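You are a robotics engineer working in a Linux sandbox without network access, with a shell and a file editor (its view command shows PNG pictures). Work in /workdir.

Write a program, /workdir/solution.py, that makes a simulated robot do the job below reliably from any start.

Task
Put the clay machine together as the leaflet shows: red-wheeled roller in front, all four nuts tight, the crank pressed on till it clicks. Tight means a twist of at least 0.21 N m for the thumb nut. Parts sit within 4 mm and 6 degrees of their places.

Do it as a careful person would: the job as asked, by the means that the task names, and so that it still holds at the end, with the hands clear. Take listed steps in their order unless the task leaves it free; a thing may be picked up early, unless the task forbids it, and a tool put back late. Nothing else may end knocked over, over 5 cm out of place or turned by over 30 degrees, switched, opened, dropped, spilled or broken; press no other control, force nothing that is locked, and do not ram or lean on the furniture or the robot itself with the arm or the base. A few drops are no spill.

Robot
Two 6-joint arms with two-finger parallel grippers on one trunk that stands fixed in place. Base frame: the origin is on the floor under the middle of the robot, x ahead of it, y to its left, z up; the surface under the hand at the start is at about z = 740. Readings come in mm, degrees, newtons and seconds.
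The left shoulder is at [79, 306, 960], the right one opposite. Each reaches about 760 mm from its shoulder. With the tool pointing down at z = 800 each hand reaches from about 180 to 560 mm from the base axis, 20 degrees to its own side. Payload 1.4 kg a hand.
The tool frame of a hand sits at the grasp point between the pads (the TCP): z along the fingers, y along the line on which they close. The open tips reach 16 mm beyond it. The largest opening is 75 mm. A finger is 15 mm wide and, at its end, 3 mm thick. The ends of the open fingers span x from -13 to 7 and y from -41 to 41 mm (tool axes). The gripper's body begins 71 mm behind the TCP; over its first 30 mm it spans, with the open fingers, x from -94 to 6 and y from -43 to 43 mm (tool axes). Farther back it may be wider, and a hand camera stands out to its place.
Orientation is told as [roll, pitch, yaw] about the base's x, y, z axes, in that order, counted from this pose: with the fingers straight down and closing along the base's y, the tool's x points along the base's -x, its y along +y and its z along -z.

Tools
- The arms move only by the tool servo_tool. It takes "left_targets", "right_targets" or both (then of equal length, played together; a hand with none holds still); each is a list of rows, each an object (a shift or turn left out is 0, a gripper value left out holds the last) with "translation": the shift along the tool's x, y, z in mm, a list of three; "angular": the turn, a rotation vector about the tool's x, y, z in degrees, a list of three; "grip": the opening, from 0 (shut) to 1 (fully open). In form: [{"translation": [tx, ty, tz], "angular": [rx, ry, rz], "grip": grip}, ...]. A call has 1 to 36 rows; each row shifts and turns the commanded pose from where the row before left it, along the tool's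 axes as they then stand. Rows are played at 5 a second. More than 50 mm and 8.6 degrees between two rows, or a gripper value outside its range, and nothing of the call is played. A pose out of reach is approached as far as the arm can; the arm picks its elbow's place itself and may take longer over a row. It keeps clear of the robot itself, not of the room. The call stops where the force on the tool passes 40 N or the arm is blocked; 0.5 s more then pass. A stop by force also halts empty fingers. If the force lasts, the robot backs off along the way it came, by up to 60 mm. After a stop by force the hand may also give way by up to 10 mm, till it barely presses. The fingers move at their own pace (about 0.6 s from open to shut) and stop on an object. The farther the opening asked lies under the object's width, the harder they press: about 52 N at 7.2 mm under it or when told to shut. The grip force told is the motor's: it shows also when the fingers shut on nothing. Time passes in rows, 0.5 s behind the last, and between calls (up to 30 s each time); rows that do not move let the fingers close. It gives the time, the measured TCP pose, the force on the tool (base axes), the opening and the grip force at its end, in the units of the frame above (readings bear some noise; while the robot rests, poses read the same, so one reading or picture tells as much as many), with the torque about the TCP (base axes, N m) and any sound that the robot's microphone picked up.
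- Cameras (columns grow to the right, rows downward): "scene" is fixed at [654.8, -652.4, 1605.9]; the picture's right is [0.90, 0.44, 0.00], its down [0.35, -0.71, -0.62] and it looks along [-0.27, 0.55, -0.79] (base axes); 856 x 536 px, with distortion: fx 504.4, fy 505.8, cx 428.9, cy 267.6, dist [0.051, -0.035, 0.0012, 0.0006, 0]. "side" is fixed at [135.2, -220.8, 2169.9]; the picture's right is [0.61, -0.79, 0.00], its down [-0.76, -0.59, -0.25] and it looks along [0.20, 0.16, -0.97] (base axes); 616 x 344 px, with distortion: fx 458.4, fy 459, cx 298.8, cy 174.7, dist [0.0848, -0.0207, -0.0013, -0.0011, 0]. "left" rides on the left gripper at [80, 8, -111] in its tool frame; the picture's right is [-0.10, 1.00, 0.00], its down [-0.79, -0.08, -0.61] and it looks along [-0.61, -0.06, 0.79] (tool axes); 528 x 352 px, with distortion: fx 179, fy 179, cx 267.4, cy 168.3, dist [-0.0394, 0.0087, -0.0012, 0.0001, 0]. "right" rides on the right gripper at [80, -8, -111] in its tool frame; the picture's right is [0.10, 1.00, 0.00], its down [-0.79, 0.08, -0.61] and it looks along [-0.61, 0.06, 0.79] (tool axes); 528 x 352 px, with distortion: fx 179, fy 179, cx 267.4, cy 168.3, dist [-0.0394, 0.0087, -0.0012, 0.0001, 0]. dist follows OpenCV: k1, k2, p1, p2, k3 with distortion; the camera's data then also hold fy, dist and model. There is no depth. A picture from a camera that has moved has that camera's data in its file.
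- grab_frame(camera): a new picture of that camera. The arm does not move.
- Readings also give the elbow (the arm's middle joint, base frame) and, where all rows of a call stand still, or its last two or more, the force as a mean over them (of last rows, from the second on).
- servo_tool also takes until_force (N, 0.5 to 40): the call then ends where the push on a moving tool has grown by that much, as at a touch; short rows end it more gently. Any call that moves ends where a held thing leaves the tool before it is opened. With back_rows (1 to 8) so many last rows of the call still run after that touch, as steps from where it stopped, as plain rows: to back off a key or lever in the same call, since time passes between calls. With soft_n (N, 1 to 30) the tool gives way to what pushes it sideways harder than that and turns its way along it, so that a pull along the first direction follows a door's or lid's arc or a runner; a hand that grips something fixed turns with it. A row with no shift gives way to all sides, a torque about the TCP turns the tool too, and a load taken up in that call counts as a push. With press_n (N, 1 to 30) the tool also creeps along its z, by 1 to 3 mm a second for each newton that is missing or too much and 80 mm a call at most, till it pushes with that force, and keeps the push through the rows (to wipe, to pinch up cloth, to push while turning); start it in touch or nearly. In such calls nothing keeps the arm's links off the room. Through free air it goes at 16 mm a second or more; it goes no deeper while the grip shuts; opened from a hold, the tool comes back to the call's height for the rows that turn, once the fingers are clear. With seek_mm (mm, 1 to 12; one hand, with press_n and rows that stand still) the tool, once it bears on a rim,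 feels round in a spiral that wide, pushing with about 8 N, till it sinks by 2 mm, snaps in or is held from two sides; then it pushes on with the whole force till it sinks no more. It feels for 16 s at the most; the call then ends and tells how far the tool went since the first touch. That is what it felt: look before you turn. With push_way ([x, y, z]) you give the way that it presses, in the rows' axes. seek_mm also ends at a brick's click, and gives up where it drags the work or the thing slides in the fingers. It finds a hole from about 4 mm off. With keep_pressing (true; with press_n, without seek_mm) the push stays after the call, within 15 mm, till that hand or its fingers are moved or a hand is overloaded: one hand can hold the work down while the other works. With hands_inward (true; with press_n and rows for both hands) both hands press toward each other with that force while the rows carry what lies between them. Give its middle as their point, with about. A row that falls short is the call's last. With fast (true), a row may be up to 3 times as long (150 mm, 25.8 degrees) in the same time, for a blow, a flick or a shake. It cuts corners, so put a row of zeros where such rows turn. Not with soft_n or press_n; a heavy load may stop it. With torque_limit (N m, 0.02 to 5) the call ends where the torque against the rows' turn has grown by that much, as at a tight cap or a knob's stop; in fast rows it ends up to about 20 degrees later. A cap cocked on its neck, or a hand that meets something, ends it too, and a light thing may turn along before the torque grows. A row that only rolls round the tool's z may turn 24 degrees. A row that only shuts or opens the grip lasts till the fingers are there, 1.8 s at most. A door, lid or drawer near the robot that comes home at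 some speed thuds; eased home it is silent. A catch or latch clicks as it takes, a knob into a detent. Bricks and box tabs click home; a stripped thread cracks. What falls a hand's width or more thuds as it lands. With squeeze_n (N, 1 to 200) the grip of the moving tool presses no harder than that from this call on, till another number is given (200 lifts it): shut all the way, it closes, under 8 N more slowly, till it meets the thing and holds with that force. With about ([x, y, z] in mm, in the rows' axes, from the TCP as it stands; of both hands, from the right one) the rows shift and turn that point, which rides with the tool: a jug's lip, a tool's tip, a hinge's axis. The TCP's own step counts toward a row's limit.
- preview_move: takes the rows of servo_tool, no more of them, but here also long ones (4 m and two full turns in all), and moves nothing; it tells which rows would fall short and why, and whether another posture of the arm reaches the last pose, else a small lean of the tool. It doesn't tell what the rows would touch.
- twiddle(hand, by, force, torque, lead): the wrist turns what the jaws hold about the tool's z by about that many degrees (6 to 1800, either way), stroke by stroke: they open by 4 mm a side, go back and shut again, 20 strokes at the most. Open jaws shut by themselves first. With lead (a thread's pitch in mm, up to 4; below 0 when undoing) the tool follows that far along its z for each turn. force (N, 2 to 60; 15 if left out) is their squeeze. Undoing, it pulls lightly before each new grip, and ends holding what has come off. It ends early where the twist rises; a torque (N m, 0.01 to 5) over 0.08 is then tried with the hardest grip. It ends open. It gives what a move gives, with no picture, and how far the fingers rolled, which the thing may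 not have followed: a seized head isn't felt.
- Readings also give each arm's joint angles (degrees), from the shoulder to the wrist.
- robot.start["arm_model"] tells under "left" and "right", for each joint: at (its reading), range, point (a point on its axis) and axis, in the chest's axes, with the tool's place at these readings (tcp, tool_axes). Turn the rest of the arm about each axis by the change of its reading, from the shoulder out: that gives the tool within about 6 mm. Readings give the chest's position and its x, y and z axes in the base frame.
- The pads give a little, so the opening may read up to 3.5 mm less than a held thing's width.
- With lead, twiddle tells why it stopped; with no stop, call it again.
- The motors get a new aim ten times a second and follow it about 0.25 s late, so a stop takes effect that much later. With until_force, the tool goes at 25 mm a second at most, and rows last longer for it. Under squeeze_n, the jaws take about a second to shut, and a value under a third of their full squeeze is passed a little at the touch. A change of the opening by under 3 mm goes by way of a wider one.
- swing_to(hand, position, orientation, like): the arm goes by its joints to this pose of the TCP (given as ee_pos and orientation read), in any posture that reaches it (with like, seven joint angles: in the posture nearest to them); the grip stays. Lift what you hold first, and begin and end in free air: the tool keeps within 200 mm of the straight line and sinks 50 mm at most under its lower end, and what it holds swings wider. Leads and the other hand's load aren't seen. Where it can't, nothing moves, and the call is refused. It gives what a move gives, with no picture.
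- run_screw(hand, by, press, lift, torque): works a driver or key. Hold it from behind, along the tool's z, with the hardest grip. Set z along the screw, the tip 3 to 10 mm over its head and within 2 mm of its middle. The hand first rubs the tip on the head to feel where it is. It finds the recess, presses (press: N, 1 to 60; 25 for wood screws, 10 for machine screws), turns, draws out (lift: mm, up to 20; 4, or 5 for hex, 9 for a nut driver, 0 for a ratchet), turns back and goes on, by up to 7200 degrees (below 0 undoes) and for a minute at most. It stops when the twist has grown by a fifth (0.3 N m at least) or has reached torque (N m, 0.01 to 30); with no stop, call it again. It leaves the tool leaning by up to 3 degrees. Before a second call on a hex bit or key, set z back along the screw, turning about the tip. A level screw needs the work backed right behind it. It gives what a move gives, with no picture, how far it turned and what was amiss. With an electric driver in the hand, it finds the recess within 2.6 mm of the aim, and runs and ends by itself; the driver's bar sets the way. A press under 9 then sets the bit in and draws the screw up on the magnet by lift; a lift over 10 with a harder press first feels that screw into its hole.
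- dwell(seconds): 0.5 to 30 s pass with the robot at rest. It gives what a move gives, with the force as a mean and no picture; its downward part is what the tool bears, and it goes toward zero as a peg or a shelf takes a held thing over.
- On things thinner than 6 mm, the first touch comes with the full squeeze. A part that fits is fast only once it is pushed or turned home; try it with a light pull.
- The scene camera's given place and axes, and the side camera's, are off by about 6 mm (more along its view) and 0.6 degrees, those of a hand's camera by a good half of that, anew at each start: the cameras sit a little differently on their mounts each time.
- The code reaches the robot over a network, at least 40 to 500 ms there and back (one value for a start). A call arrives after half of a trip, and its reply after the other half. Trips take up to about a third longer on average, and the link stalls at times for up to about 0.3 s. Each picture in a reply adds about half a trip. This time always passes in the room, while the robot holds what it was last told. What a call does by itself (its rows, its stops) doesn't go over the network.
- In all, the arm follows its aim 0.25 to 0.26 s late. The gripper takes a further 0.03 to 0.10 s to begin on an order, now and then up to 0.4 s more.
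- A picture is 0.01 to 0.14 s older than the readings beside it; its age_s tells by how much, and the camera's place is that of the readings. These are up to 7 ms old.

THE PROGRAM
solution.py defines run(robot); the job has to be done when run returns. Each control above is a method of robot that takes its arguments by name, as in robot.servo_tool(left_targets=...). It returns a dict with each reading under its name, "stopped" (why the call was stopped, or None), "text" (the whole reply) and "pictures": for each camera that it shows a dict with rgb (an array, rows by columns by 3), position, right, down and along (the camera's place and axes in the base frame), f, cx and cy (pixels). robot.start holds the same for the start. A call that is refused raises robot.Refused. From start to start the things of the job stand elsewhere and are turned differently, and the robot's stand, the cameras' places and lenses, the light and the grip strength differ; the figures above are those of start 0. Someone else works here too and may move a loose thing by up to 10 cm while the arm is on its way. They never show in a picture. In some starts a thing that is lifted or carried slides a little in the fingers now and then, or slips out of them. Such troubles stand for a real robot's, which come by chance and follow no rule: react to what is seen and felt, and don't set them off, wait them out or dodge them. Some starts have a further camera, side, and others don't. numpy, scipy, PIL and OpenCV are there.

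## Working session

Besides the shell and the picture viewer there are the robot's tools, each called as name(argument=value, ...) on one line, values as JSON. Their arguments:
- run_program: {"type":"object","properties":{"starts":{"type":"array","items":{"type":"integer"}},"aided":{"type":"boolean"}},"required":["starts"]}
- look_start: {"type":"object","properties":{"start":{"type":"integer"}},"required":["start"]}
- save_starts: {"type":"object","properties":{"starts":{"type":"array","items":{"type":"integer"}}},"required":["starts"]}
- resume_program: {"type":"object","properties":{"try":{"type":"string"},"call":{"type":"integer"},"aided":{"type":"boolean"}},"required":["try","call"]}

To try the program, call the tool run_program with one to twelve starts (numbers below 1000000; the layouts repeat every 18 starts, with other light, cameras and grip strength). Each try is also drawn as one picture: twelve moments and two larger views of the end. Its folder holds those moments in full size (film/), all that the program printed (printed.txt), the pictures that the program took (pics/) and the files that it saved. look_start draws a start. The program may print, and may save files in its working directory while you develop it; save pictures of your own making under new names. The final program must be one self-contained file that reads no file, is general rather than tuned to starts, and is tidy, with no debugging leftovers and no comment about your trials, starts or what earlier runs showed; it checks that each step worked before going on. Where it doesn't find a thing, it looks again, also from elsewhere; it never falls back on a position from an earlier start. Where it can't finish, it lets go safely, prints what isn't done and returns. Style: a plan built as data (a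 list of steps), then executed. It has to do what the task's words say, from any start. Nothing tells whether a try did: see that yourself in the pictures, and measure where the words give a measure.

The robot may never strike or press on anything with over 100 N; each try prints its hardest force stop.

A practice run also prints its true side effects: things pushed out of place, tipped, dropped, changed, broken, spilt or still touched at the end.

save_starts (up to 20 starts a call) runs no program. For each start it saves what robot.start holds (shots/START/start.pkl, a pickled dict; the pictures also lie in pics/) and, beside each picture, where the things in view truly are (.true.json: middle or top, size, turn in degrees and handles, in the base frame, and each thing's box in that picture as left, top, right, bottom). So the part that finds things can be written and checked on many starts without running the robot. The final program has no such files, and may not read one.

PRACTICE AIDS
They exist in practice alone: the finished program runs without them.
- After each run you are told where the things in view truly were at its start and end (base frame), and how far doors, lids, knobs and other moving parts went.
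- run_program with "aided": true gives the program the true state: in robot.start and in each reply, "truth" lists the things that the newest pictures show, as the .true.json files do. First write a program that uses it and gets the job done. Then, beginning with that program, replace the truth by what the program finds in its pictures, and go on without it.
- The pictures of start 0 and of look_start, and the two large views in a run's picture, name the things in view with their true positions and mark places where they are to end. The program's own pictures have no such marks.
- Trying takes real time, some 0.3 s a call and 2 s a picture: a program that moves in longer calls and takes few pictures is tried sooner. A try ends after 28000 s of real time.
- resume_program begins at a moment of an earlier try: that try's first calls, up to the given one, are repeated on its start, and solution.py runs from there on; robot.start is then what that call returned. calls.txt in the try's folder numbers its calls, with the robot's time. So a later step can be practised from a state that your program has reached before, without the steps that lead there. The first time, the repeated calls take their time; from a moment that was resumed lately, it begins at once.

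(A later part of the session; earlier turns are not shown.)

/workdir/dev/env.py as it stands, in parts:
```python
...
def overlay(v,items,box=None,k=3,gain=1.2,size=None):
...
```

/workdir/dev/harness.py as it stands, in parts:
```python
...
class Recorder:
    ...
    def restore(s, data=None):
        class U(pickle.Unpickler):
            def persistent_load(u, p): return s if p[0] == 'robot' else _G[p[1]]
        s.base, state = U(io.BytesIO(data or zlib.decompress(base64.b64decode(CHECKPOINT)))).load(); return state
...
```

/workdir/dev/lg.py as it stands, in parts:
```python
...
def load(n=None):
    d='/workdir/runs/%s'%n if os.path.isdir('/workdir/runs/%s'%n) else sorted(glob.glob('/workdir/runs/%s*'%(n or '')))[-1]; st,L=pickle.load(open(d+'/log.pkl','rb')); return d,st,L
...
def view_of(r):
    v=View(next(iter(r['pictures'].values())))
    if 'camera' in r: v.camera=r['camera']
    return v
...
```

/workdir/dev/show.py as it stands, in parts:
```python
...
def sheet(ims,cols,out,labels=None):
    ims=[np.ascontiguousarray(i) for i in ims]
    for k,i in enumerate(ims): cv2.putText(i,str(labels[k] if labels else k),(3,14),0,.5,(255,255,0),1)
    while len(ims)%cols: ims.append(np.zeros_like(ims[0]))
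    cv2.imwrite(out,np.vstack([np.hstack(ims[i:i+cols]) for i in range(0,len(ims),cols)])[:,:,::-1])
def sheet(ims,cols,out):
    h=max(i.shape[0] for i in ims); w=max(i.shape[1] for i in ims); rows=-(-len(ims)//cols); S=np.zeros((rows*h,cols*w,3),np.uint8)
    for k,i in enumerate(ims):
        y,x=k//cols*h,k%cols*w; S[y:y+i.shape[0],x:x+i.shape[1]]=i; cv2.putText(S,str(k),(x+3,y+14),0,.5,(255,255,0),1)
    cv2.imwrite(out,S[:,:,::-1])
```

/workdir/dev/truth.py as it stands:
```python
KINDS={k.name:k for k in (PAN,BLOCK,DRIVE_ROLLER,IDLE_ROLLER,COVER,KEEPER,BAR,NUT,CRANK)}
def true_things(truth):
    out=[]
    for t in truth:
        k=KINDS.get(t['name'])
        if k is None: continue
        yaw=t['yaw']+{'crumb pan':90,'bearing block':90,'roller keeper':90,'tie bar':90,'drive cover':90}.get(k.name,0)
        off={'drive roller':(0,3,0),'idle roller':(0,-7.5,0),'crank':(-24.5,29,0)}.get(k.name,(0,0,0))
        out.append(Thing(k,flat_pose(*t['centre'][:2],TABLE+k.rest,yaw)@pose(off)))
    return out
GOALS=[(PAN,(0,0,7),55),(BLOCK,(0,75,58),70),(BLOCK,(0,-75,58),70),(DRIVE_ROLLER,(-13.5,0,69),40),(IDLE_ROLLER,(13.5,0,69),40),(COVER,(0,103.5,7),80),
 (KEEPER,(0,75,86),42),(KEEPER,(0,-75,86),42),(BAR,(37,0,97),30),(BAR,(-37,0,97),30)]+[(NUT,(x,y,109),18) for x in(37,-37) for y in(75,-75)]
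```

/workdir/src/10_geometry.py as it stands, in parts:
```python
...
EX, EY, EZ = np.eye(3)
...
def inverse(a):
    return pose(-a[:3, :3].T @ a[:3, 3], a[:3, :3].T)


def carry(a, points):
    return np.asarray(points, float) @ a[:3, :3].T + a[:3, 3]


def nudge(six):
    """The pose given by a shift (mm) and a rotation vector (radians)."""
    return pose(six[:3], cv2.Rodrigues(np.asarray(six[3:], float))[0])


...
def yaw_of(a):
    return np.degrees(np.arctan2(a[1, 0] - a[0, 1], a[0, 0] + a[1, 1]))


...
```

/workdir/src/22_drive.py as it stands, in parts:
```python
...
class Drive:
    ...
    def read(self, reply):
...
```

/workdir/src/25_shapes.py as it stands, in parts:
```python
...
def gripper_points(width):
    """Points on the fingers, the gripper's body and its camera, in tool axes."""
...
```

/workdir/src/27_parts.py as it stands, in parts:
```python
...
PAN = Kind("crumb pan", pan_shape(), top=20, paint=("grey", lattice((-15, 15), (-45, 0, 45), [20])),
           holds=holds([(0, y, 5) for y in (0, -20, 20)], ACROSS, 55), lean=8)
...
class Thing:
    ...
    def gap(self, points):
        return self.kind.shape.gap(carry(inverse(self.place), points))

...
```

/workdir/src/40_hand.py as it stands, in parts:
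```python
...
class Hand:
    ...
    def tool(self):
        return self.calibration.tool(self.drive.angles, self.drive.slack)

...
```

```bash
cd /workdir; cat > /tmp/a.py <<'E'
exec(open('/workdir/dev/lg.py').read())
d,st,L=load('027_start9'); b=Recorder(Rb).restore(open(d+'/ck_7.pkl','rb').read())[0]
r=L[228]; tool=r['camera']@r['mount']; print(r['camera'][:3,3], tool[:3,3], tool[:3,:3])
P=carry(tool,gripper_points(64))
for t in b.things: print(t.kind.name,t.fitted,t.place[:3,3].round(),round(yaw_of(t.place)),round(t.gap(P),1), round(t.gap(P-28*EZ),1))
print(L[227]['right_contact_force'],L[227]['text'][:1500])
E
python /tmp/a.py; cat dev/p4.py; cat dev/q3.py dev/q5.py
```

```text
[ 531.38 -169.3   828.94] [ 652.14 -130.22  793.56] [[-0.78 -0.24  0.57]
 [-0.15  0.97  0.2 ]
 [-0.6   0.07 -0.8 ]]
frame True [ 567. -146.  740.] 0 11.1 7.3
leaflet True [ 871. -224.  740.] 1 30.0 30.0
tie bar False [ 567. -286.  740.] 86 30.0 30.0
roller keeper False [ 682. -102.  752.] 50 14.1 12.8
tie bar False [ 501. -461.  740.] 7 30.0 30.0
thumb nut False [598.  81. 740.] 0 30.0 30.0
thumb nut False [483. -51. 740.] 0 30.0 30.0
roller keeper True [567. -72. 828.] 0 5.1 3.9
crumb pan True [ 567. -146.  748.] 180 30.0 23.9
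drive cover True [567. -43. 748.] 0 24.0 23.8
thumb nut False [483. 219. 740.] 0 30.0 30.0
idle roller True [ 580. -147.  812.] 0 19.9 4.4
crank False [ 608. -437.  750.] 22 30.0 30.0
drive roller True [ 553. -146.  812.] 0 16.6 6.8
thumb nut False [411. 184. 740.] 0 30.0 30.0
bearing block True [567. -72. 800.] 0 6.8 4.1
bearing block True [ 567. -221.  800.] 0 13.4 13.3
[-0.7, 0.0, 0.0] time_s: 868.5
left_ee_pos: [229.3, 468.5, 1013.6]
left_orientation: [0.1, -16.0, 45.0]
left_contact_force: [0.4, 0.6, 0.8]
left_ft_torque: [-0.03, 0.0, -0.01]
left_width: 32.8
left_grip_force: 0.1
left_joint angles: [-44.8, -11.9, 0.0, 106.9, 69.0, 90.2, 0.2]
left_elbow: [35.1, 276.2, 1217.2]
right_ee_pos: [646.1, -144.2, 792.5]
right_orientation: [7.2, -36.2, 9.2]
right_contact_force: [-0.7, 0.0, 0.0]
right_ft_torque: [-0.03, 0.01, -0.06]
right_width: 63.9
right_grip_force: 0.1
right_joint angles: [13.4, 63.3, 0.0, 55.9, 24.2, 85.3, 3.4]
right_elbow: [307.5, -242.8, 1079.0]
right joints allow a turn about the tool's z of: [110.0, -120.0]
chest position: [-0.0, -0.2, 960.1]
chest axes: [[1.0, 0.0, 0.0], [0.0, 1.0, 0.0], [0.0, 0.0, 1.0]]
# offline planner test on all layouts
exec(open('/workdir/dev/lg.py').read())
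FR=json.load(open('dev/frames.json'))
def stub(n,rng=None):
    st=pickle.load(open('shots/%d/start.pkl'%n,'rb')); T={}
    for f in glob.glob('shots/%d/pics/*.true.json'%n):
        j=json.load(open(f)); j=j if isinstance(j,list) else j['things']
        for t in j: T[t['name'],tuple(t['centre'])]=t
    class R: start=st
    b=Bench.__new__(Bench); b.robot=Recorder(type('R',(),dict(start=st,Refused=None))); b.hands=[]
    for side in('left','right'):
        h=Hand.__new__(Hand); h.side=side; h.drive=Drive(b.robot,side); h.linkage=h.drive.linkage; h.calibration=Calibration(h.linkage,pose((500,0,TABLE))); h.load=None
        if rng is not None: h.calibration.values=h.calibration.USUAL+rng.normal(size=30)*h.calibration.SPREAD*np.r_[[.4]*6,[.7]*24]
        b.hands.append(h)
    f=FR[str(n)] if isinstance(FR,dict) else FR[n]
    F=flat_pose(403,460,TABLE,45) if n==3 else flat_pose(510 if f[0]<535 else 560,round((f[1]+10)/50)*50-10,TABLE)
    b.frame=Thing(FRAME,F,True); 
    cf='/tmp/leaf%d.npy'%n
    if not os.path.exists(cf): np.save(cf,leaflet_in([View(p) for k,p in st['pictures'].items() if k in('scene','side')],F))
    b.things=[b.frame,Thing(LEAFLET,np.load(cf)@pose((-8,0,0)),True)]+true_things(T.values()); b.phantoms=[]
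    b.hands=[h for h in b.hands if h.distance(F[:3,3])<760]
    b.ground=ConvexHull(np.vstack([t.points()[:,:2] for t in b.things if t.kind is not LEAFLET]))
    return b
if __name__=='__main__':
  for n in map(int,sys.argv[2:]):
    b=stub(n,np.random.default_rng(int(sys.argv[1])+n) if int(sys.argv[1]) else None); out=[]; t0=time.time()
    for s in PLAN:
        txt=''
        for k in range(4):
            try: trip=choose_trip(b,s)
            except Setback as e:
                ts=[t for t in b.things if t.kind is s.kind and not t.fitted]; txt+=' FAIL%s'%[tuple(six(t.place)[[0,1,5]].round().astype(int).tolist()) for t in ts]
                if ts: ts[0].place=b.frame.place@pose(s.seat); ts[0].fitted=True
                break
            txt+=' %s%.1f'%(trip.hand.side[0],trip.cost)
            if trip.spot is None: trip.thing.place=b.frame.place@pose(s.seat); trip.thing.fitted=True; break
            trip.thing.place=trip.spot
        if 'FAIL' in txt or k>0 or trip.cost>3: out.append(s.name.replace('roller keeper','keeper').replace('bearing ','')+txt)
    print(n,'t%.0f'%(time.time()-t0),'; '.join(out),flush=True)
exec(open('/workdir/dev/lg.py').read())
for d in sorted(glob.glob('runs/%s*'%sys.argv[1])):
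    st,L=pickle.load(open(d+'/log.pkl','rb')); F=bench_of(d).frame.place; T=true_frame(st,L); print(d,six(inverse(F)@T))
    for r in L:
        if 'load' in r:
            name,score,count,held,change,slid,sup,sl=r['load']; k=KINDS[name]
            P=inverse(F)@r['camera']@r['mount']@held; c=carry(P,centre(k))
            tr=[carry(inverse(T),t['centre']) for t in r['truth'] if t['name']==name]
            e=c-min(tr,key=lambda x:np.linalg.norm(x-c)) if tr else None
            if slid or e is None or np.linalg.norm(e)>2.2: print(' ',r['n'],name,'%.2f %d'%(score,count),'SLID' if slid else '',np.round(sup),'chg',np.round(change[:3],1),np.round(np.degrees(change[3:]),1),'err',np.round(e,1) if tr else None)
exec(open('/workdir/dev/lg.py').read())
rows={}
for d in sorted(glob.glob('runs/%s*'%sys.argv[1])):
    st,L=pickle.load(open(d+'/log.pkl','rb')); F=bench_of(d).frame.place; T=true_frame(st,L)
    for r in L:
        if 'paint' in r and r['part'][1]>.45 and r['frame'][0]>.45 and r['frame'][1]>300:
            name,score,count,P=r['part']; k=KINDS[name]
            P=inverse(F)@P; eye=(inverse(F)@r['camera'])[:3,3]
            tr=[inverse(T)@t.place for t in true_things(r['truth']) if t.kind is k]
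            if not tr: continue
            t=min(tr,key=lambda x:np.linalg.norm(x[:3,3]-P[:3,3])); e=(P-t)[:3,3]
            f=unit((P[:3,3]-eye)*[1,1,0]); rows.setdefault(name,[]).append([e@f,e@np.cross(EZ,f),e[2],score,*(t[:3,:3].T@e)[:2]])
for k,v in rows.items():
    v=np.array(v); print(k,len(v),'fwd,side,z,score,x,y',np.median(v,0),'sd',v.std(0)[:3])
```

View /workdir/runs/027_start9/film.png

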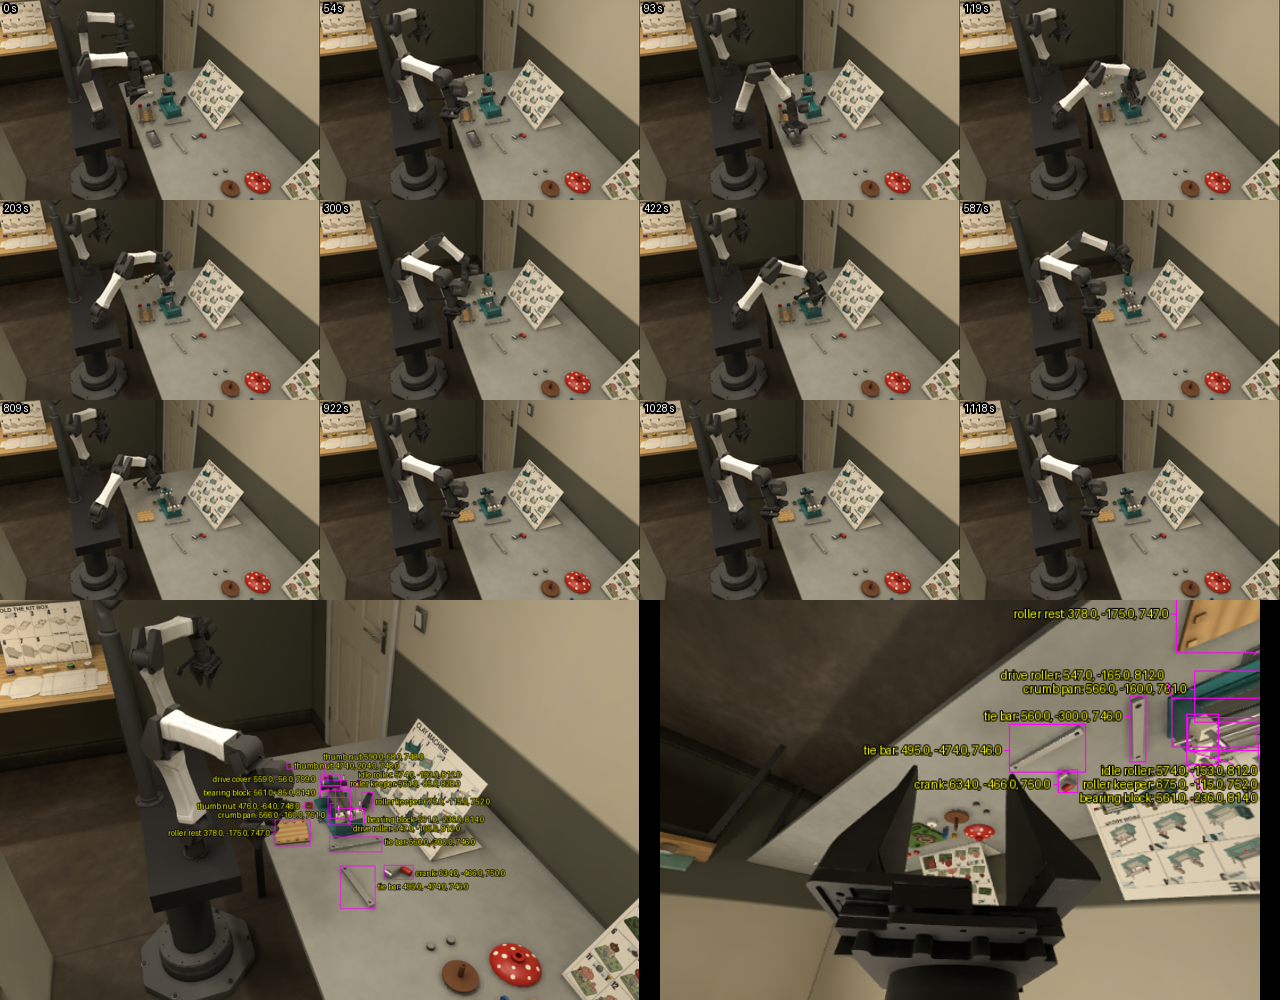

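```bash
cd /workdir; (python dev/p4.py 0 0 1 2 3 4 5 6 7 8 > /tmp/p0.txt &  python dev/p4.py 0 9 10 11 12 13 14 15 16 17 > /tmp/p1.txt; wait); cat /tmp/p0.txt /tmp/p1.txt; python dev/tr.py 027_start5 25 62 pan | cut -c1-250
```

```text
0 t68 drive cover l4.9 r1.7; left keeper r4.6; right keeper l7.5 r0.0; rear tie bar r3.5; front right nut l3.7 r0.0
1 t51 left block l3.6; right block l3.8 r0.1; right keeper l4.6 r0.0; rear tie bar r3.4; front right nut l3.4 r0.0; crank r3.3
2 t57 right keeper r4.7 r0.0
3 t14 
4 t39 crank r3.7
5 t46 right block l4.7 r1.1; drive cover l7.5 l0.3; right keeper l3.7 r0.3; rear tie bar r5.2
6 t35 right block l4.6 r0.0; right keeper r3.8; crank r3.4
7 t26 right keeper l3.0
8 t48 right block r3.2; drive cover l4.4 r1.7; right keeper l4.6 r0.0; rear tie bar r3.4
9 t76 right block l3.5 r0.0; drive cover l4.5 r1.0; left keeper r4.8; right keeper r8.6 r0.0; rear tie bar r3.0
10 t27 right keeper l6.8 r0.0; front tie bar r5.3
11 t57 rear tie bar r3.6 l0.3
12 t78 right block l4.2 r0.3; drive cover l3.2 l0.3; right keeper l3.9 r0.2; rear tie bar r5.3; rear right nut l4.0 r0.7
13 t24 right block l5.2 r0.3
14 t46 right block l7.2 r0.3; front right nut l3.7
15 t28 right keeper r4.0
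16 t30 right keeper l4.8
17 t43 right keeper l4.1 r0.0; rear tie bar r4.7
25  pic right frame 0.61 515 mv [-0.8  1.2 -0.6 -0.2 -0.3 -0.1] stock [('tie bar', [502.0, -278.0], 3, np.float64(1.2)), ('thumb nu', [602.0, 174.0], 0, np.float64(0.94)), ('crank', [617.0, -282.0], 28, np.float64(0.93)), ('thumb nu', [336.0, 251.0],
26 take cru r 21 [ 380 -316  831] w75.2   
27 take cru pic right frame 0.68 350 mv [-2.2 -1.  -1.   0.1 -0.3 -0.1] part 0.52 326 [ 403. -307.  740.] y121 t1 paint 0.84  
28 take cru r 9 [ 381 -315  784] w75.2   
29 take cru pic right frame 0.70 177 mv [-0.3  0.2 -0.5  0.  -0.1 -0. ] part 0.51 304 [ 402. -309.  741.] y120 t1 paint 0.93  
30 take cru r 9 [ 381 -318  757] w75.2  {'miss': [-0.7, -0.3, -0.7]} 
31 take cru r 2 [ 381 -317  757] w55.1   [('crumb pan', [386, -313, 750], -149, 0)]
32 take cru r 9 [ 382 -318  804] w55.1   [('crumb pan', [387, -314, 797], -149, 1)]
33 set crum r 33 [565 -16 833] w55.1   [('crumb pan', [564, -10, 823], -89, 10)]
34 set crum r 2 [565 -17 833] w55.1   
35 set crum pic right frame 0.55 381 mv [-1.  -0.1 -1.   0.2 -0.  -0. ] load 0.58 173 [-0.3 -3.   0.3 -0.7  0.3 -0.2] slid True  
36 set crum r 2 [565 -17 833] w55.1   
37 lay r 33 [ 376 -319  794] w55.1   [('crumb pan', [380, -315, 786], -149, 2)]
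38 lay r 2 [ 378 -319  794] w55.1   [('crumb pan', [382, -316, 787], -149, 2)]
39 lay pic right frame 0.66 209 mv [ 0.   0.1 -0.  -0.  -0.   0.1] load 0.59 162 [-0.   0.2 -0.7  0.7  0.  -0. ] slid False  
40 lay r 13 [ 379 -318  758] w55.1   [('crumb pan', [384, -315, 751], -149, 1)]
41 lay r 2 [ 379 -319  758] w55.1   
42 lay r 2 [ 379 -319  758] w70.9   [('crumb pan', [384, -315, 750], -149, 0)]
43 lay r 16 [ 380 -319  831] w70.9   
44 take cru r 19 [ 381 -318  832] w74.9   [('crumb pan', [356, -380, 750], -149, 0)]
45 take cru pic right frame 0.68 357 mv [ 0.3  0.3  0.1 -0.1  0.1  0. ] part 0.14 324 [ 401. -297.  740.] y122 t0 paint 1.00 stock [('crumb pa', [386.0, 302.0], 101, np.float64(0.16))]  
46 take cru r 25 [ 228 -469 1011] w74.9   
47 take cru l 20 [364 295 842] w75.0   
48 take cru pic left frame 0.57 891 mv [ 1.6 -0.2 -0.4  0.   0.1  0. ] part 0.06 278 [372. 290. 740.] y92 t0 paint 1.00 stock []  
49 take cru l 20 [ 228  470 1011] w75.0   
50 take cru pic scene  
51 take cru pic side stock [('crumb pa', [376.0, -371.0], 121, np.float64(0.35))]  
52 take cru r 25 [ 355 -377  834] w74.9   
53 take cru pic right frame 0.67 288 mv [-0.1 -0.  -0.1 -0.  -0.   0. ] part 0.49 282 [ 370. -373.  740.] y121 t1 paint 0.83  
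54 take cru r 9 [ 349 -382  785] w74.9   
55 take cru pic right frame 0.71 148 mv [ 0.   0.2 -0.  -0.   0.   0. ] part 0.50 308 [ 370. -377.  741.] y121 t0 paint 1.00  
56 take cru r 9 [ 350 -382  758] w74.9  {'miss': [-0.9, 1.6, -0.7]} 
57 take cru r 2 [ 350 -382  758] w54.9   
58 take cru r 9 [ 349 -382  804] w54.9   [('crumb pan', [355, -379, 796], -149, 0)]
59 set crum r 33 [560 -16 854] w54.9   [('crumb pan', [558, -9, 845], -89, 10)]
60 set crum r 4 [562 -15 834] w54.9   [('crumb pan', [561, -8, 825], -89, 9)]
61 set crum pic right frame 0.54 404 mv [ 0.  -0.1 -0.2  0.1  0.   0. ] load 0.62 171 [-0.3 -4.7  0.2 -0.5  0.4 -0.2] slid True  
62 set crum r 2 [562 -15 834] w54.9   [('crumb pan', [561, -8, 824], -89, 9)]
```

```bash
cd /workdir; cat > /tmp/a.py <<'E'
exec(open('/workdir/dev/lg.py').read())
for d in sorted(glob.glob('runs/02*')):
    if not os.path.exists(d+'/log.pkl'): continue
    st,L=pickle.load(open(d+'/log.pkl','rb'))
    for i,r in enumerate(L):
        if 'left the tool' in str(r.get('stopped')):
            h='left' if 'left_targets' in r['args'] else 'right'; p=np.array(r[h+'_ee_pos'])
            near=lambda r:[(t['name'],t['centre'],t['yaw'],t['tilt']) for t in r.get('truth',[]) if np.hypot(*(np.array(t['centre'])-p)[:2])<40]
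            print(d,r['n'],r['tag'],p,r[h+'_width'],r['stopped'][:30],len(r['args'][h+'_targets']),near(L[i-1]),near(r),near(L[i+2]))
E
python /tmp/a.py; python dev/q3.py 027_start16;python dev/q3.py 027_start17; for s in 2 3 5 9 10 12 14; do python dev/q3.py 027_start$s; done
```

```text
runs/023_start16 347 take thumb nut [475.8  66.2 867. ] 26.1 stopped in row 17 (left hand): 20 [('roller keeper', [510.0, 65.0, 828.0], -90.0, 0), ('bearing block', [510.0, 65.0, 814.0], -90.0, 0), ('thumb nut', [473.0, 65.0, 860.0], -10.0, 0)] [('roller keeper', [510.0, 65.0, 828.0], -90.0, 0), ('bearing block', [510.0, 65.0, 814.0], -90.0, 0), ('thumb nut', [473.0, 65.0, 860.0], -11.0, 0)] [('roller keeper', [510.0, 65.0, 828.0], -90.0, 0), ('bearing block', [510.0, 65.0, 814.0], -90.0, 0), ('thumb nut', [473.0, 65.0, 860.0], -11.0, 0)]
runs/023_start16 352 take thumb nut [473.4  67.4 867.7] 26.4 stopped in row 11 (left hand): 20 [('roller keeper', [510.0, 65.0, 828.0], -90.0, 0), ('bearing block', [510.0, 65.0, 814.0], -90.0, 0), ('thumb nut', [473.0, 65.0, 860.0], -11.0, 0)] [('roller keeper', [510.0, 65.0, 828.0], -90.0, 0), ('bearing block', [510.0, 65.0, 814.0], -90.0, 0), ('thumb nut', [473.0, 65.0, 860.0], -16.0, 0)] [('roller keeper', [510.0, 65.0, 828.0], -90.0, 0), ('bearing block', [510.0, 65.0, 814.0], -90.0, 0), ('thumb nut', [473.0, 65.0, 860.0], -16.0, 0)]
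runs/023_start16 362 take thumb nut [486.5  59.  875.6] 0.0 stopped in row 18 (left hand): 20 [('roller keeper', [510.0, 65.0, 828.0], -90.0, 0), ('bearing block', [510.0, 65.0, 814.0], -90.0, 0), ('thumb nut', [473.0, 65.0, 860.0], -38.0, 0)] [('roller keeper', [510.0, 65.0, 828.0], -90.0, 0), ('bearing block', [510.0, 65.0, 814.0], -90.0, 0), ('thumb nut', [473.0, 65.0, 860.0], -38.0, 0)] [('roller keeper', [510.0, 65.0, 828.0], -90.0, 0), ('bearing block', [510.0, 65.0, 814.0], -90.0, 0), ('thumb nut', [473.0, 65.0, 860.0], -38.0, 0)]
runs/023_start16 367 take thumb nut [487.7  57.5 872.8] 0.0 stopped in row 18 (left hand): 20 [('roller keeper', [510.0, 65.0, 828.0], -90.0, 0), ('bearing block', [510.0, 65.0, 814.0], -90.0, 0), ('thumb nut', [473.0, 65.0, 860.0], -38.0, 0)] [('roller keeper', [510.0, 65.0, 828.0], -90.0, 0), ('bearing block', [510.0, 65.0, 814.0], -90.0, 0), ('thumb nut', [473.0, 65.0, 860.0], -41.0, 0)] [('roller keeper', [510.0, 65.0, 828.0], -90.0, 0), ('bearing block', [510.0, 65.0, 814.0], -90.0, 0), ('thumb nut', [473.0, 65.0, 860.0], -41.0, 0)]
runs/023_start16 377 take thumb nut [490.6  64.6 874. ] 0.1 stopped in row 15 (left hand): 20 [('roller keeper', [510.0, 65.0, 828.0], -90.0, 0), ('bearing block', [510.0, 65.0, 814.0], -90.0, 0), ('drive cover', [510.0, 92.0, 799.0], -90.0, 0), ('thumb nut', [473.0, 65.0, 860.0], -49.0, 0)] [('roller keeper', [510.0, 65.0, 828.0], -90.0, 0), ('bearing block', [510.0, 65.0, 814.0], -90.0, 0), ('drive cover', [510.0, 92.0, 799.0], -90.0, 0), ('thumb nut', [473.0, 65.0, 860.0], -50.0, 0)] [('roller keeper', [510.0, 65.0, 828.0], -90.0, 0), ('bearing block', [510.0, 65.0, 814.0], -90.0, 0), ('drive cover', [510.0, 92.0, 799.0], -90.0, 0), ('thumb nut', [473.0, 65.0, 860.0], -50.0, 0)]
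runs/026_start0 158 take crank [ 614.1 -336.   805.8] 0.1 stopped in row 9 (right hand): 9 [('crank', [609.0, -342.0, 750.0], -29.0, 90)] [('crank', [592.0, -338.0, 750.0], -64.0, 90)] [('crank', [592.0, -338.0, 750.0], -64.0, 90)]
runs/026_start0 267 lay [456.9  90.3 777.7] 0.0 stopped in row 15 (right hand) 15 [('thumb nut', [464.0, 93.0, 798.0], -67.0, 6)] [('thumb nut', [459.0, 90.0, 748.0], -66.0, 0)] [('thumb nut', [459.0, 90.0, 748.0], -66.0, 0)]
runs/027_start2 514 take thumb nut [495.8 281.6 815.1] 0.2 stopped in row 8 (left hand):  9 [('thumb nut', [501.0, 281.0, 748.0], -19.0, 0)] [('thumb nut', [505.0, 281.0, 748.0], -19.0, 0)] [('thumb nut', [505.0, 281.0, 748.0], -19.0, 0)]
runs/027_start16 [-0.39  9.13  0.    0.    0.    0.39]
  39 crumb pan 0.46 272  [72. 82.] chg [-1.   0.4 -0.3] [ 0.6  1.8 -0.6] err [-2.4  0.5  0.3]
  115 idle roller 0.61 150  [61. 62.] chg [-0.1 -0.6 -0.1] [-0.2  0.1 -0.2] err [-0.6  2.6  0.6]
  173 roller keeper 0.64 62 SLID [17. 27.] chg [-0.1  0.2  3.1] [ 0.1 -1.2 -0.1] err [-2.   0.5  1. ]
  343 thumb nut 0.58 51  [19. 22.] chg [0.1 0.1 0.1] [ 0.  -0.1  0. ] err [-1.2 -1.7  1.1]
  419 thumb nut 0.59 53  [21. 21.] chg [-0.2  0.  -0.2] [0. 0. 0.] err [-2.9 -0.5  1.5]
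  600 crank 0.54 107  [36. 41.] chg [ 0.3  0.2 -0.1] [ 0.2  0.2 -0.1] err [0.3 1.5 1.7]
runs/027_start17 [-0.57 -1.42  0.    0.    0.   -0.16]
  35 crumb pan 0.46 266 SLID [51. 68.] chg [0.8 1.6 1.7] [ 0.5 -0.8  1.1] err [-0.6 -1.1  0.2]
  52 bearing block 0.46 93  [24. 24.] chg [0.  0.3 0.4] [ 0.3  0.1 -0. ] err [2.5 0.7 0.5]
  140 drive cover 0.61 185  [75. 76.] chg [0.2 1.5 0.7] [ 0.9  0.1 -0.5] err [ 2.9  1.2 -1.2]
  160 roller keeper 0.69 73  [36. 35.] chg [0.1 0.  0.2] [-0.  -0.1  0.1] err [ 1.9  1.  -0.5]
  212 roller keeper 0.75 82 SLID [18. 45.] chg [1.2 0.  3.9] [-0.1 -0.1  0.1] err [-0.1 -0.3  0.2]
  286 thumb nut 0.44 51  [12. 13.] chg [-0.1 -0.  -0.6] [ 0.  0. -0.] err [-1.1  0.7 -1.8]
  678 thumb nut 0.43 52  [12. 16.] chg [ 0.1 -0.  -0. ] [-0.  -0.1 -0. ] err [-0.9 -2.5  1.6]
runs/027_start2 [0.8  4.78 0.   0.   0.   0.13]
  78 bearing block 0.77 112  [63. 64.] chg [ 0.3 -0.1  0.9] [-0.5 -0.1 -0.2] err [ 2.1 -0.6  1.3]
  96 drive roller 0.64 173  [75. 75.] chg [-0.1  0.5  0.4] [-0.1  0.1  0. ] err [ 0.6  2.3 -0.2]
  113 idle roller 0.62 148  [62. 61.] chg [-0.2 -0.4  0.1] [-0.   0.1 -0.2] err [0.3 2.5 0.4]
  171 roller keeper 0.62 50  [21. 29.] chg [ 0.2 -0.1 -0.6] [-0.1  0.   0. ] err [ 3.3 -0.2 -1.1]
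  240 thumb nut 0.64 57 SLID [ 7. 25.] chg [-0.2 -0.1 -2.6] [-0.  -1.8 -0. ] err [-1.7  0.1  2. ]
  374 thumb nut 0.60 53  [21. 23.] chg [-0.2 -0.  -0.5] [ 0.1  0.1 -0. ] err [-1.6 -1.8  1.2]
  386 thumb nut 0.60 53  [21. 22.] chg [-0.2 -0.  -0.5] [ 0.   0.1 -0. ] err [-1.3 -1.5  1.1]
  390 thumb nut 0.55 52  [18. 21.] chg [-0.3 -0.  -0.6] [ 0.   0.1 -0. ] err [ 2.4 -3.4 -0.4]
  436 thumb nut 0.59 52  [20. 24.] chg [-0.1 -0.1 -0. ] [-0. -0. -0.] err [-2.3 -0.7  0.8]
  446 thumb nut 0.55 53  [18. 21.] chg [-0.  -0.  -0.1] [-0. -0. -0.] err [ 2.2 -3.4  0.1]
  498 thumb nut 0.56 53  [19. 20.] chg [ 0.1 -0.   0.2] [ 0. -0. -0.] err [-2.1 -0.7  0.1]
  502 thumb nut 0.54 52  [18. 21.] chg [ 0. -0.  0.] [ 0.  -0.1 -0. ] err [ 1.8 -3.4  0.7]
  529 thumb nut 0.58 54  [21. 21.] chg [0.1 0.  0.3] [ 0.1 -0.   0. ] err [-1.3  1.7  1.7]
  535 thumb nut 0.58 54  [21. 21.] chg [0.1 0.  0.3] [ 0.  0. -0.] err [-0.8  1.3  1.9]
  547 thumb nut 0.58 53  [20. 22.] chg [0.1 0.  0.4] [0.  0.1 0. ] err [-1.5  1.7  1.2]
  553 thumb nut 0.56 53  [19. 21.] chg [0.2 0.  0.4] [0.1 0.1 0. ] err [-1.6  0.7  1.4]
  559 thumb nut 0.59 53  [21. 24.] chg [-0.5  0.  -1.1] [-0.   0.1  0. ] err [-2.6  1.   1.5]
  565 thumb nut 0.59 53  [21. 22.] chg [-0.4 -0.  -0.8] [-0. -0. -0.] err [-2.8  0.4  1.4]
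  569 thumb nut 0.51 49  [15. 21.] chg [-0.3 -0.  -0.7] [-0.   0.1  0. ] err [ 1.3 -3.8  1.1]
  583 thumb nut 0.59 54  [21. 26.] chg [-0.3 -0.1 -0.8] [-0.1 -0.  -0. ] err [-1.4  0.7  2.1]
  589 thumb nut 0.60 52  [21. 23.] chg [-0.4  0.  -0.8] [-0.   0.1  0. ] err [-1.3 -0.3  2.2]
  595 thumb nut 0.59 52  [20. 23.] chg [-0.4  0.  -0.9] [-0.  0.  0.] err [-2.  -0.5  1.7]
  601 thumb nut 0.64 53  [23. 24.] chg [-0.4 -0.  -0.8] [-0. -0. -0.] err [-1.2 -0.1  1.9]
  607 thumb nut 0.60 52  [21. 23.] chg [-0.4  0.1 -0.8] [0.1 0.  0. ] err [-1.8 -0.4  1.4]
  623 thumb nut 0.57 53  [20. 22.] chg [-0.3 -0.1 -0.7] [-0.  0. -0.] err [ 2.1 -3.9  0.7]
  648 thumb nut 0.60 54  [22. 22.] chg [-0.  -0.   0.2] [ 0.  -0.2 -0. ] err [-1.3  0.1  2. ]
  654 thumb nut 0.58 53  [20. 25.] chg [-0.2  0.  -0.5] [-0.  0.  0.] err [-1.5 -0.3  2. ]
  660 thumb nut 0.59 53  [21. 25.] chg [-0.2  0.  -0.6] [-0.  0.  0.] err [-1.5 -0.1  1.9]
  666 thumb nut 0.57 53  [20. 23.] chg [-0.2  0.  -0.6] [-0.   0.1  0. ] err [-2.  -1.2  2.5]
  672 thumb nut 0.57 54  [20. 25.] chg [-0.1  0.  -0.5] [-0.  0.  0.] err [-1.8 -0.2  1.7]
runs/027_start3 [ 5.85 -0.46  0.    0.    0.   -0.18]
  28 crumb pan 0.50 293 SLID [67. 89.] chg [ 0.4 -5.  -4.3] [-1.6 -0.6 -0.2] err [-0.3 -4.6 -3.3]
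runs/027_start5 [-16.9   -5.37   0.     0.     0.     0.1 ]
  35 crumb pan 0.58 173 SLID [48. 65.] chg [-0.3 -3.   0.3] [-0.7  0.3 -0.2] err [-0.8  2.3  0.7]
  39 crumb pan 0.59 162  [63. 61.] chg [-0.   0.2 -0.7] [ 0.7  0.  -0. ] err [2.7 1.2 0.1]
  61 crumb pan 0.62 171 SLID [51. 71.] chg [-0.3 -4.7  0.2] [-0.5  0.4 -0.2] err [-1.3  2.3  0.4]
  65 crumb pan 0.59 173  [68. 70.] chg [ 0.9  0.4 -1.8] [ 0.8 -2.4  0.5] err [1.9 1.5 0. ]
  153 bearing block 0.60 68  [27. 29.] chg [ 0.1 -0.1 -0.3] [-0.1  0.1  0.2] err [-2.3  0.6 -0.7]
  172 drive roller 0.58 165  [62. 63.] chg [-0.2  0.1  0.4] [-0.1  0.1  0.2] err [-2.1  3.   0.3]
  189 idle roller 0.56 104  [38. 39.] chg [-0.2 -0.1  0.4] [-0.2  0.1  0.4] err [-1.3  1.6  1. ]
runs/027_start9 [ -5.89 -14.02   0.     0.     0.     0.22]
  35 crumb pan 0.46 279 SLID [37. 72.] chg [1.  3.2 2.2] [-1.2 -1.5  1.3] err [0.3 1.3 0.4]
  55 bearing block 0.66 90  [41. 40.] chg [-0.2 -0.   0.6] [-0.3 -0.2 -0.2] err [ 2.4  0.2 -0.2]
  108 bearing block 0.67 102  [48. 53.] chg [1.4 0.  1.7] [-0.2 -0.3 -0.2] err [2.1 0.1 1.3]
  144 idle roller 0.62 148  [62. 64.] chg [-0.1 -0.   0.4] [-0.3  0.1 -0.2] err [0.2 2.7 0.8]
  163 drive cover 0.73 167  [88. 90.] chg [ 0.6 -1.3  0.2] [-0.5 -0.3  0.1] err [ 1.3 -3.  -0. ]
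  178 drive cover 0.69 155  [75. 75.] chg [-0.1  0.1 -0.6] [ 0. -0.  0.] err [ 2.7 -1.3 -1.6]
  201 roller keeper 0.72 83  [43. 43.] chg [0.2 0.1 1. ] [0.1 0.  0.3] err [ 2.  -1.1  0.2]
runs/027_start10 [ 4.37  3.02  0.    0.    0.   -0.25]
  38 crumb pan 0.52 300 SLID [71. 95.] chg [-0.1  8.3 -4.3] [ 2.3 -0.8 -0.4] err [-0.4 -6.8 -4.2]
  107 bearing block 0.60 81 SLID [21. 33.] chg [ 1.9 -0.1  1. ] [-0.1  0.1  0. ] err [ 1.   0.1 -0. ]
  161 drive cover 0.65 177  [80. 82.] chg [ 0.   0.2 -0.4] [ 0.2 -0.1  0.3] err [ 2.3  0.6 -0.7]
  212 roller keeper 0.76 84  [47. 48.] chg [0.1 0.  0.5] [-0.1 -0.3  0.3] err [ 2.3 -2.7 -0.4]
  262 tie bar 0.17 118  [-4. 11.] chg [-0.  -0.1  0.6] [ 0.2 -0.  -0. ] err [ 2.1 -4.8  1.9]
runs/027_start12 [  7.53 -15.82   0.     0.     0.    -0.04]
  96 bearing block 0.64 121  [53. 53.] chg [0.8 0.2 0.8] [ 0.5 -0.2 -0.4] err [-1.1 -2.  -0.4]
  152 drive roller 0.59 159  [62. 62.] chg [-0.1  0.4  0.5] [0.  0.  0.5] err [-1.   2.5  0.8]
  169 idle roller 0.58 115  [43. 46.] chg [-0.1  0.1  0.7] [-0.3  0.   0.4] err [-1.3  1.9 -0.3]
  187 drive cover 0.79 171  [101. 101.] chg [-0.2 -0.3  0.1] [-0.1  0.2  0.1] err [-0.7 -3.  -0.1]
  237 roller keeper 0.79 91  [54. 59.] chg [0.1 0.1 0.8] [ 0.3 -0.2 -0.1] err [ 1.3 -1.8 -1. ]
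  253 roller keeper 0.76 85 SLID [22. 47.] chg [-0.3 -0.2  1.9] [-0.2  3.2  0. ] err [-0.4 -1.8  0.4]
  290 tie bar 0.65 99  [45. 45.] chg [0.  0.2 0.8] [-0.2 -0.2  0.1] err [-0.1 -1.   2.7]
  334 thumb nut 0.57 55  [21. 21.] chg [-0.2 -0.1 -0.3] [-0.  0. -0.] err [-1.4 -2.2  1. ]
runs/027_start14 [13.95 15.98  0.    0.    0.   -0.72]
  62 crumb pan 0.47 287 SLID [56. 76.] chg [0.8 2.7 3.5] [ 0.1 -0.2 -0.2] err [-1.1 -2.3  1.2]
  135 drive roller 0.61 179  [74. 73.] chg [-0.1 -0.1  0.4] [-0.1  0.   0.1] err [-1.3  2.7  1.8]
  172 drive cover 0.20 179  [0. 3.] chg [0.5 1.  0.1] [ 0.4 -0.1 -0.3] err [ 2.2  1.3 -1. ]
```

```bash
cd /workdir; grep -h -A12 '"crumb pan"' shots/0/pics/*scene.true.json | head -30 | tr -d '\n ' ; echo; cat > /tmp/b.py <<'E'
exec(open('/workdir/dev/lg.py').read())
ims=[]
for s,n in ((10,38),(3,28),(10,30),(14,69)):
    d,st,L=load('027_start%d'%s); r=L[n-1]; v=view_of(r)
    P=r['mount']@r['load'][3] if 'load' in r else inverse(v.camera)@r['part'][3]
    if 'load' in r: P=P@inverse(nudge(r['load'][4]))
    ims.append(overlay(v,[(PAN.shape,P)],k=4,size=(200,190),gain=1.3))
sheet(ims,2,'v/a.png')
E
python /tmp/b.py
```

```text
{"time_s":0.0,"things":[{"name":"crumbpan","centre":[394.0,-412.0,750.0],"size":[125.0,55.0,20.0],"yaw":-83.0,"tilt":0,"foot_top_z":[740.0,760.0],"box":[321,380,380,459]},{"name":"bearingblock","centre":[362.0,270.0,754.0],"size":[18.0,94.0,28.0],"yaw":-31.0,"tilt":0,"foot_top_z":[740.0,768.0],"box":[467,161,502,187]},{"name":"rollerkeeper","centre":[683.0,-199.0,752.0],"size":[18.0,94.0,23.0],"yaw":172.0,"tilt":0,"foot_top_z":[740.0,763.0],"box":[533,359,565,408]},{"name":"tiebar","centre":[470.0,-375.0,746.0],"size":[172.0,18.0,12.0],"yaw":-92.0,"tilt":0,"foot_top_z":[740.0,752.0],"box":[370,376,428,468]},{"name":"bearingblock","centre":[504.0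,146.0,754.0],"size":[18.0,94.0,28.0],"yaw":70.0,"tilt":0,"foot_top_z":[740.0,768.0],"box":[502,209,540,242]},{"name":"rollerkeeper","centre":[670.0,91.0,752.0],"size":[18.0,94.0,23.0],"yaw":176.0,"tilt":0,"foot_top_z":[740.0,763.0],"box":[574,249,598,285]},{"name":"tiebar","centre":[513.0,-297.0,746.0],"size":[172.0,18.0,12.0],"yaw":94.0,"tilt":0,"foot_top_z":[740.0,752.0],"box":[419,350,463,439]},{"name":"driveroller","centre":[380.0,-182.0,760.0],"size":[26.0,26.0,212.0],"yaw":4.0,"tilt":90,"foot_top_z":[746.0,774.0],"box":[382,269,433,357]},{"name":"idleroller","centre":[440.0,-168.0,760.0],"size":[26.0,26.0,191.0],"yaw":4.0,"tilt":90,"foot_top_z":[746.0,774.0],"box":[415,278,459,359]},{"name":"drivecover","centre":[555.0,279.0,791.0],"size":[33.0,66.0,103.0],"yaw":79.0,"tilt":0,"foot_top_z":[740.0,843.0],"box":[544,164,583,209]},{"name":"crank","centre":[609.0,-342.0,750.0],"size":[70.0,21.0,58.0],"yaw":-29.0,"tilt":90,"foot_top_z":[739.0,761.0],"box":[470,410,498,464]},{"name":"thumbnut","centre":[461.0,215.0,748.0],"size":[28.0,28.0,16.0],"yaw":-126.0,"tilt":0,"foot_top_z":[740.0,756.0],"box":[507,195,520,207]},{"name":"thumbnut","centre":[330.0,3.0,748.0],"size":[28.0,28.0,16.0],"yaw":-159.0,"tilt":0,"foot_top_z":[740.0,756.0],"box":[419,237,431,249]},{"name":"thumbnut","centre":[465.0,85.0,748.0],"size":[28.0,28.0,16.0],"yaw":-23.0,"tilt":0,"foot_top_z":[740.0,756.0],"box":[489,233,501,245]},{"name":"thumbnut","centre":[610.0,55.0,748.0],"size":[28.0,28.0,16.0],"yaw":-77.0,"tilt":0,"foot_top_z":[740.0,756.0],"box":[546,264,560,278]},{"name":"rollerrest","centre":[411.0,-176.0,747.0],"size":[110.0,110.0,14.0],"yaw":-86.0,"tilt":0,"foot_top_z":[740.0,754.0],"box":[385,290,457,353]}]}Traceback (most recent call last):
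  File "/tmp/b.py", line 4, in <module>
    d,st,L=load('027_start%d'%s); r=L[n-1]; v=view_of(r)
                                              ~~~~~~~^^^
  File "<string>", line 10, in view_of
StopIteration
```

View /workdir/v/a.png

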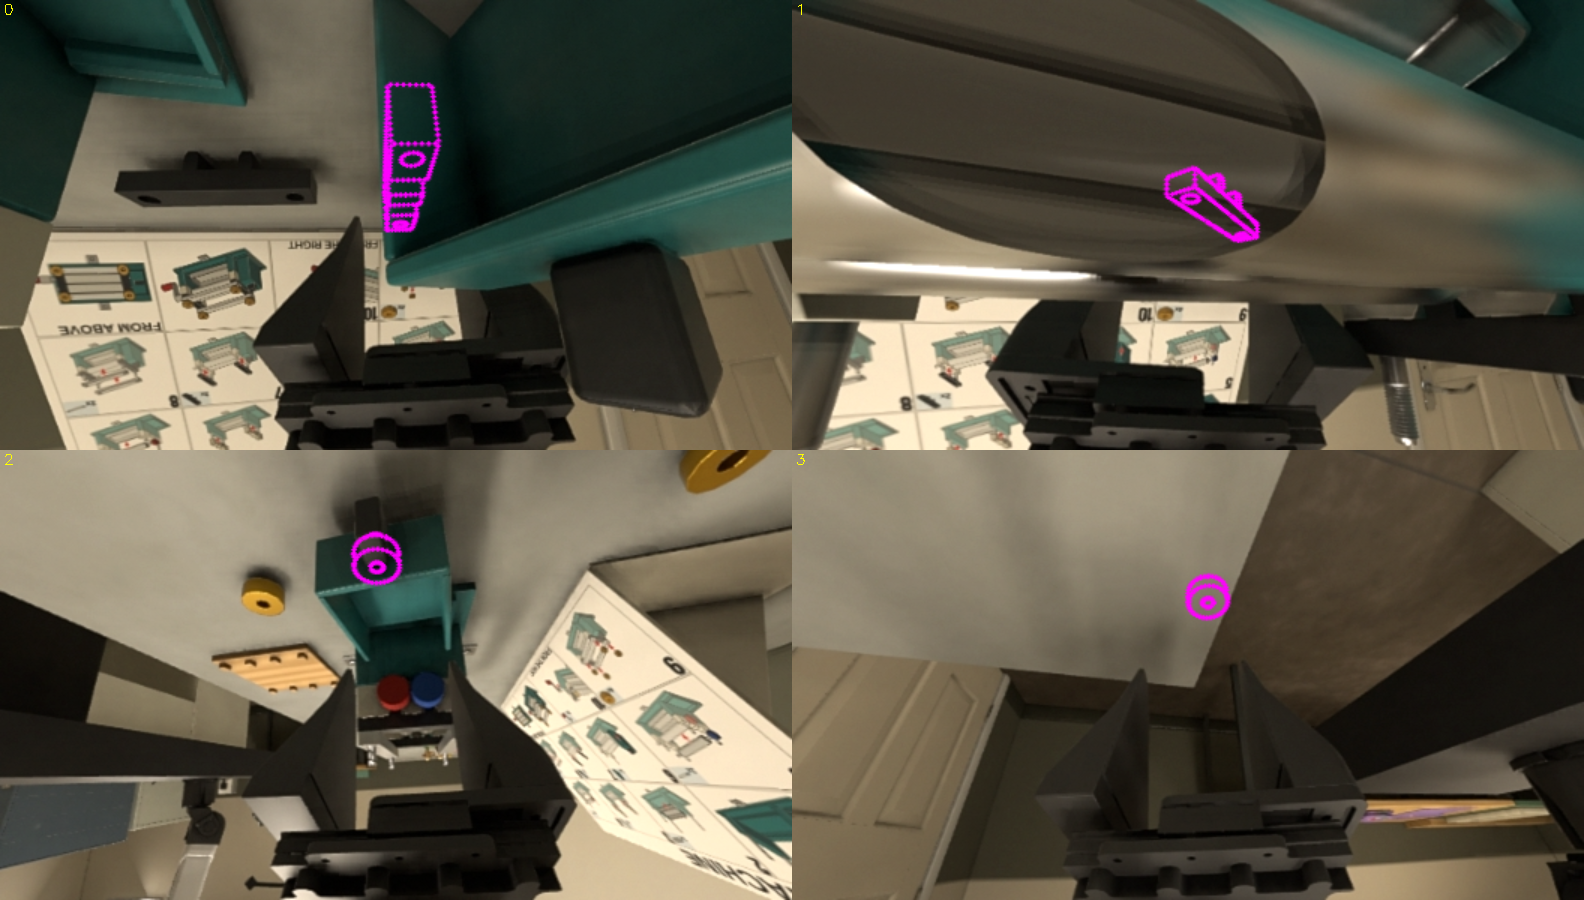

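```bash
cd /workdir; cat > /tmp/b.py <<'E'
exec(open('/workdir/dev/lg.py').read())
ims=[]
for s,n in ((10,38),(3,28),(14,56),(14,69)):
    d,st,L=load('027_start%d'%s); r=L[n-1]; v=view_of(r)
    P=r['mount']@r['load'][3] if 'load' in r else inverse(v.camera)@r['part'][3]
    if 'load' in r: P=P@inverse(nudge(r['load'][4]))
    ims.append(overlay(v,[(PAN.shape,P)],k=4,size=(200,170),gain=1.3))
sheet(ims,2,'v/a.png')
E
python /tmp/b.py
```

```text
(no output)
```

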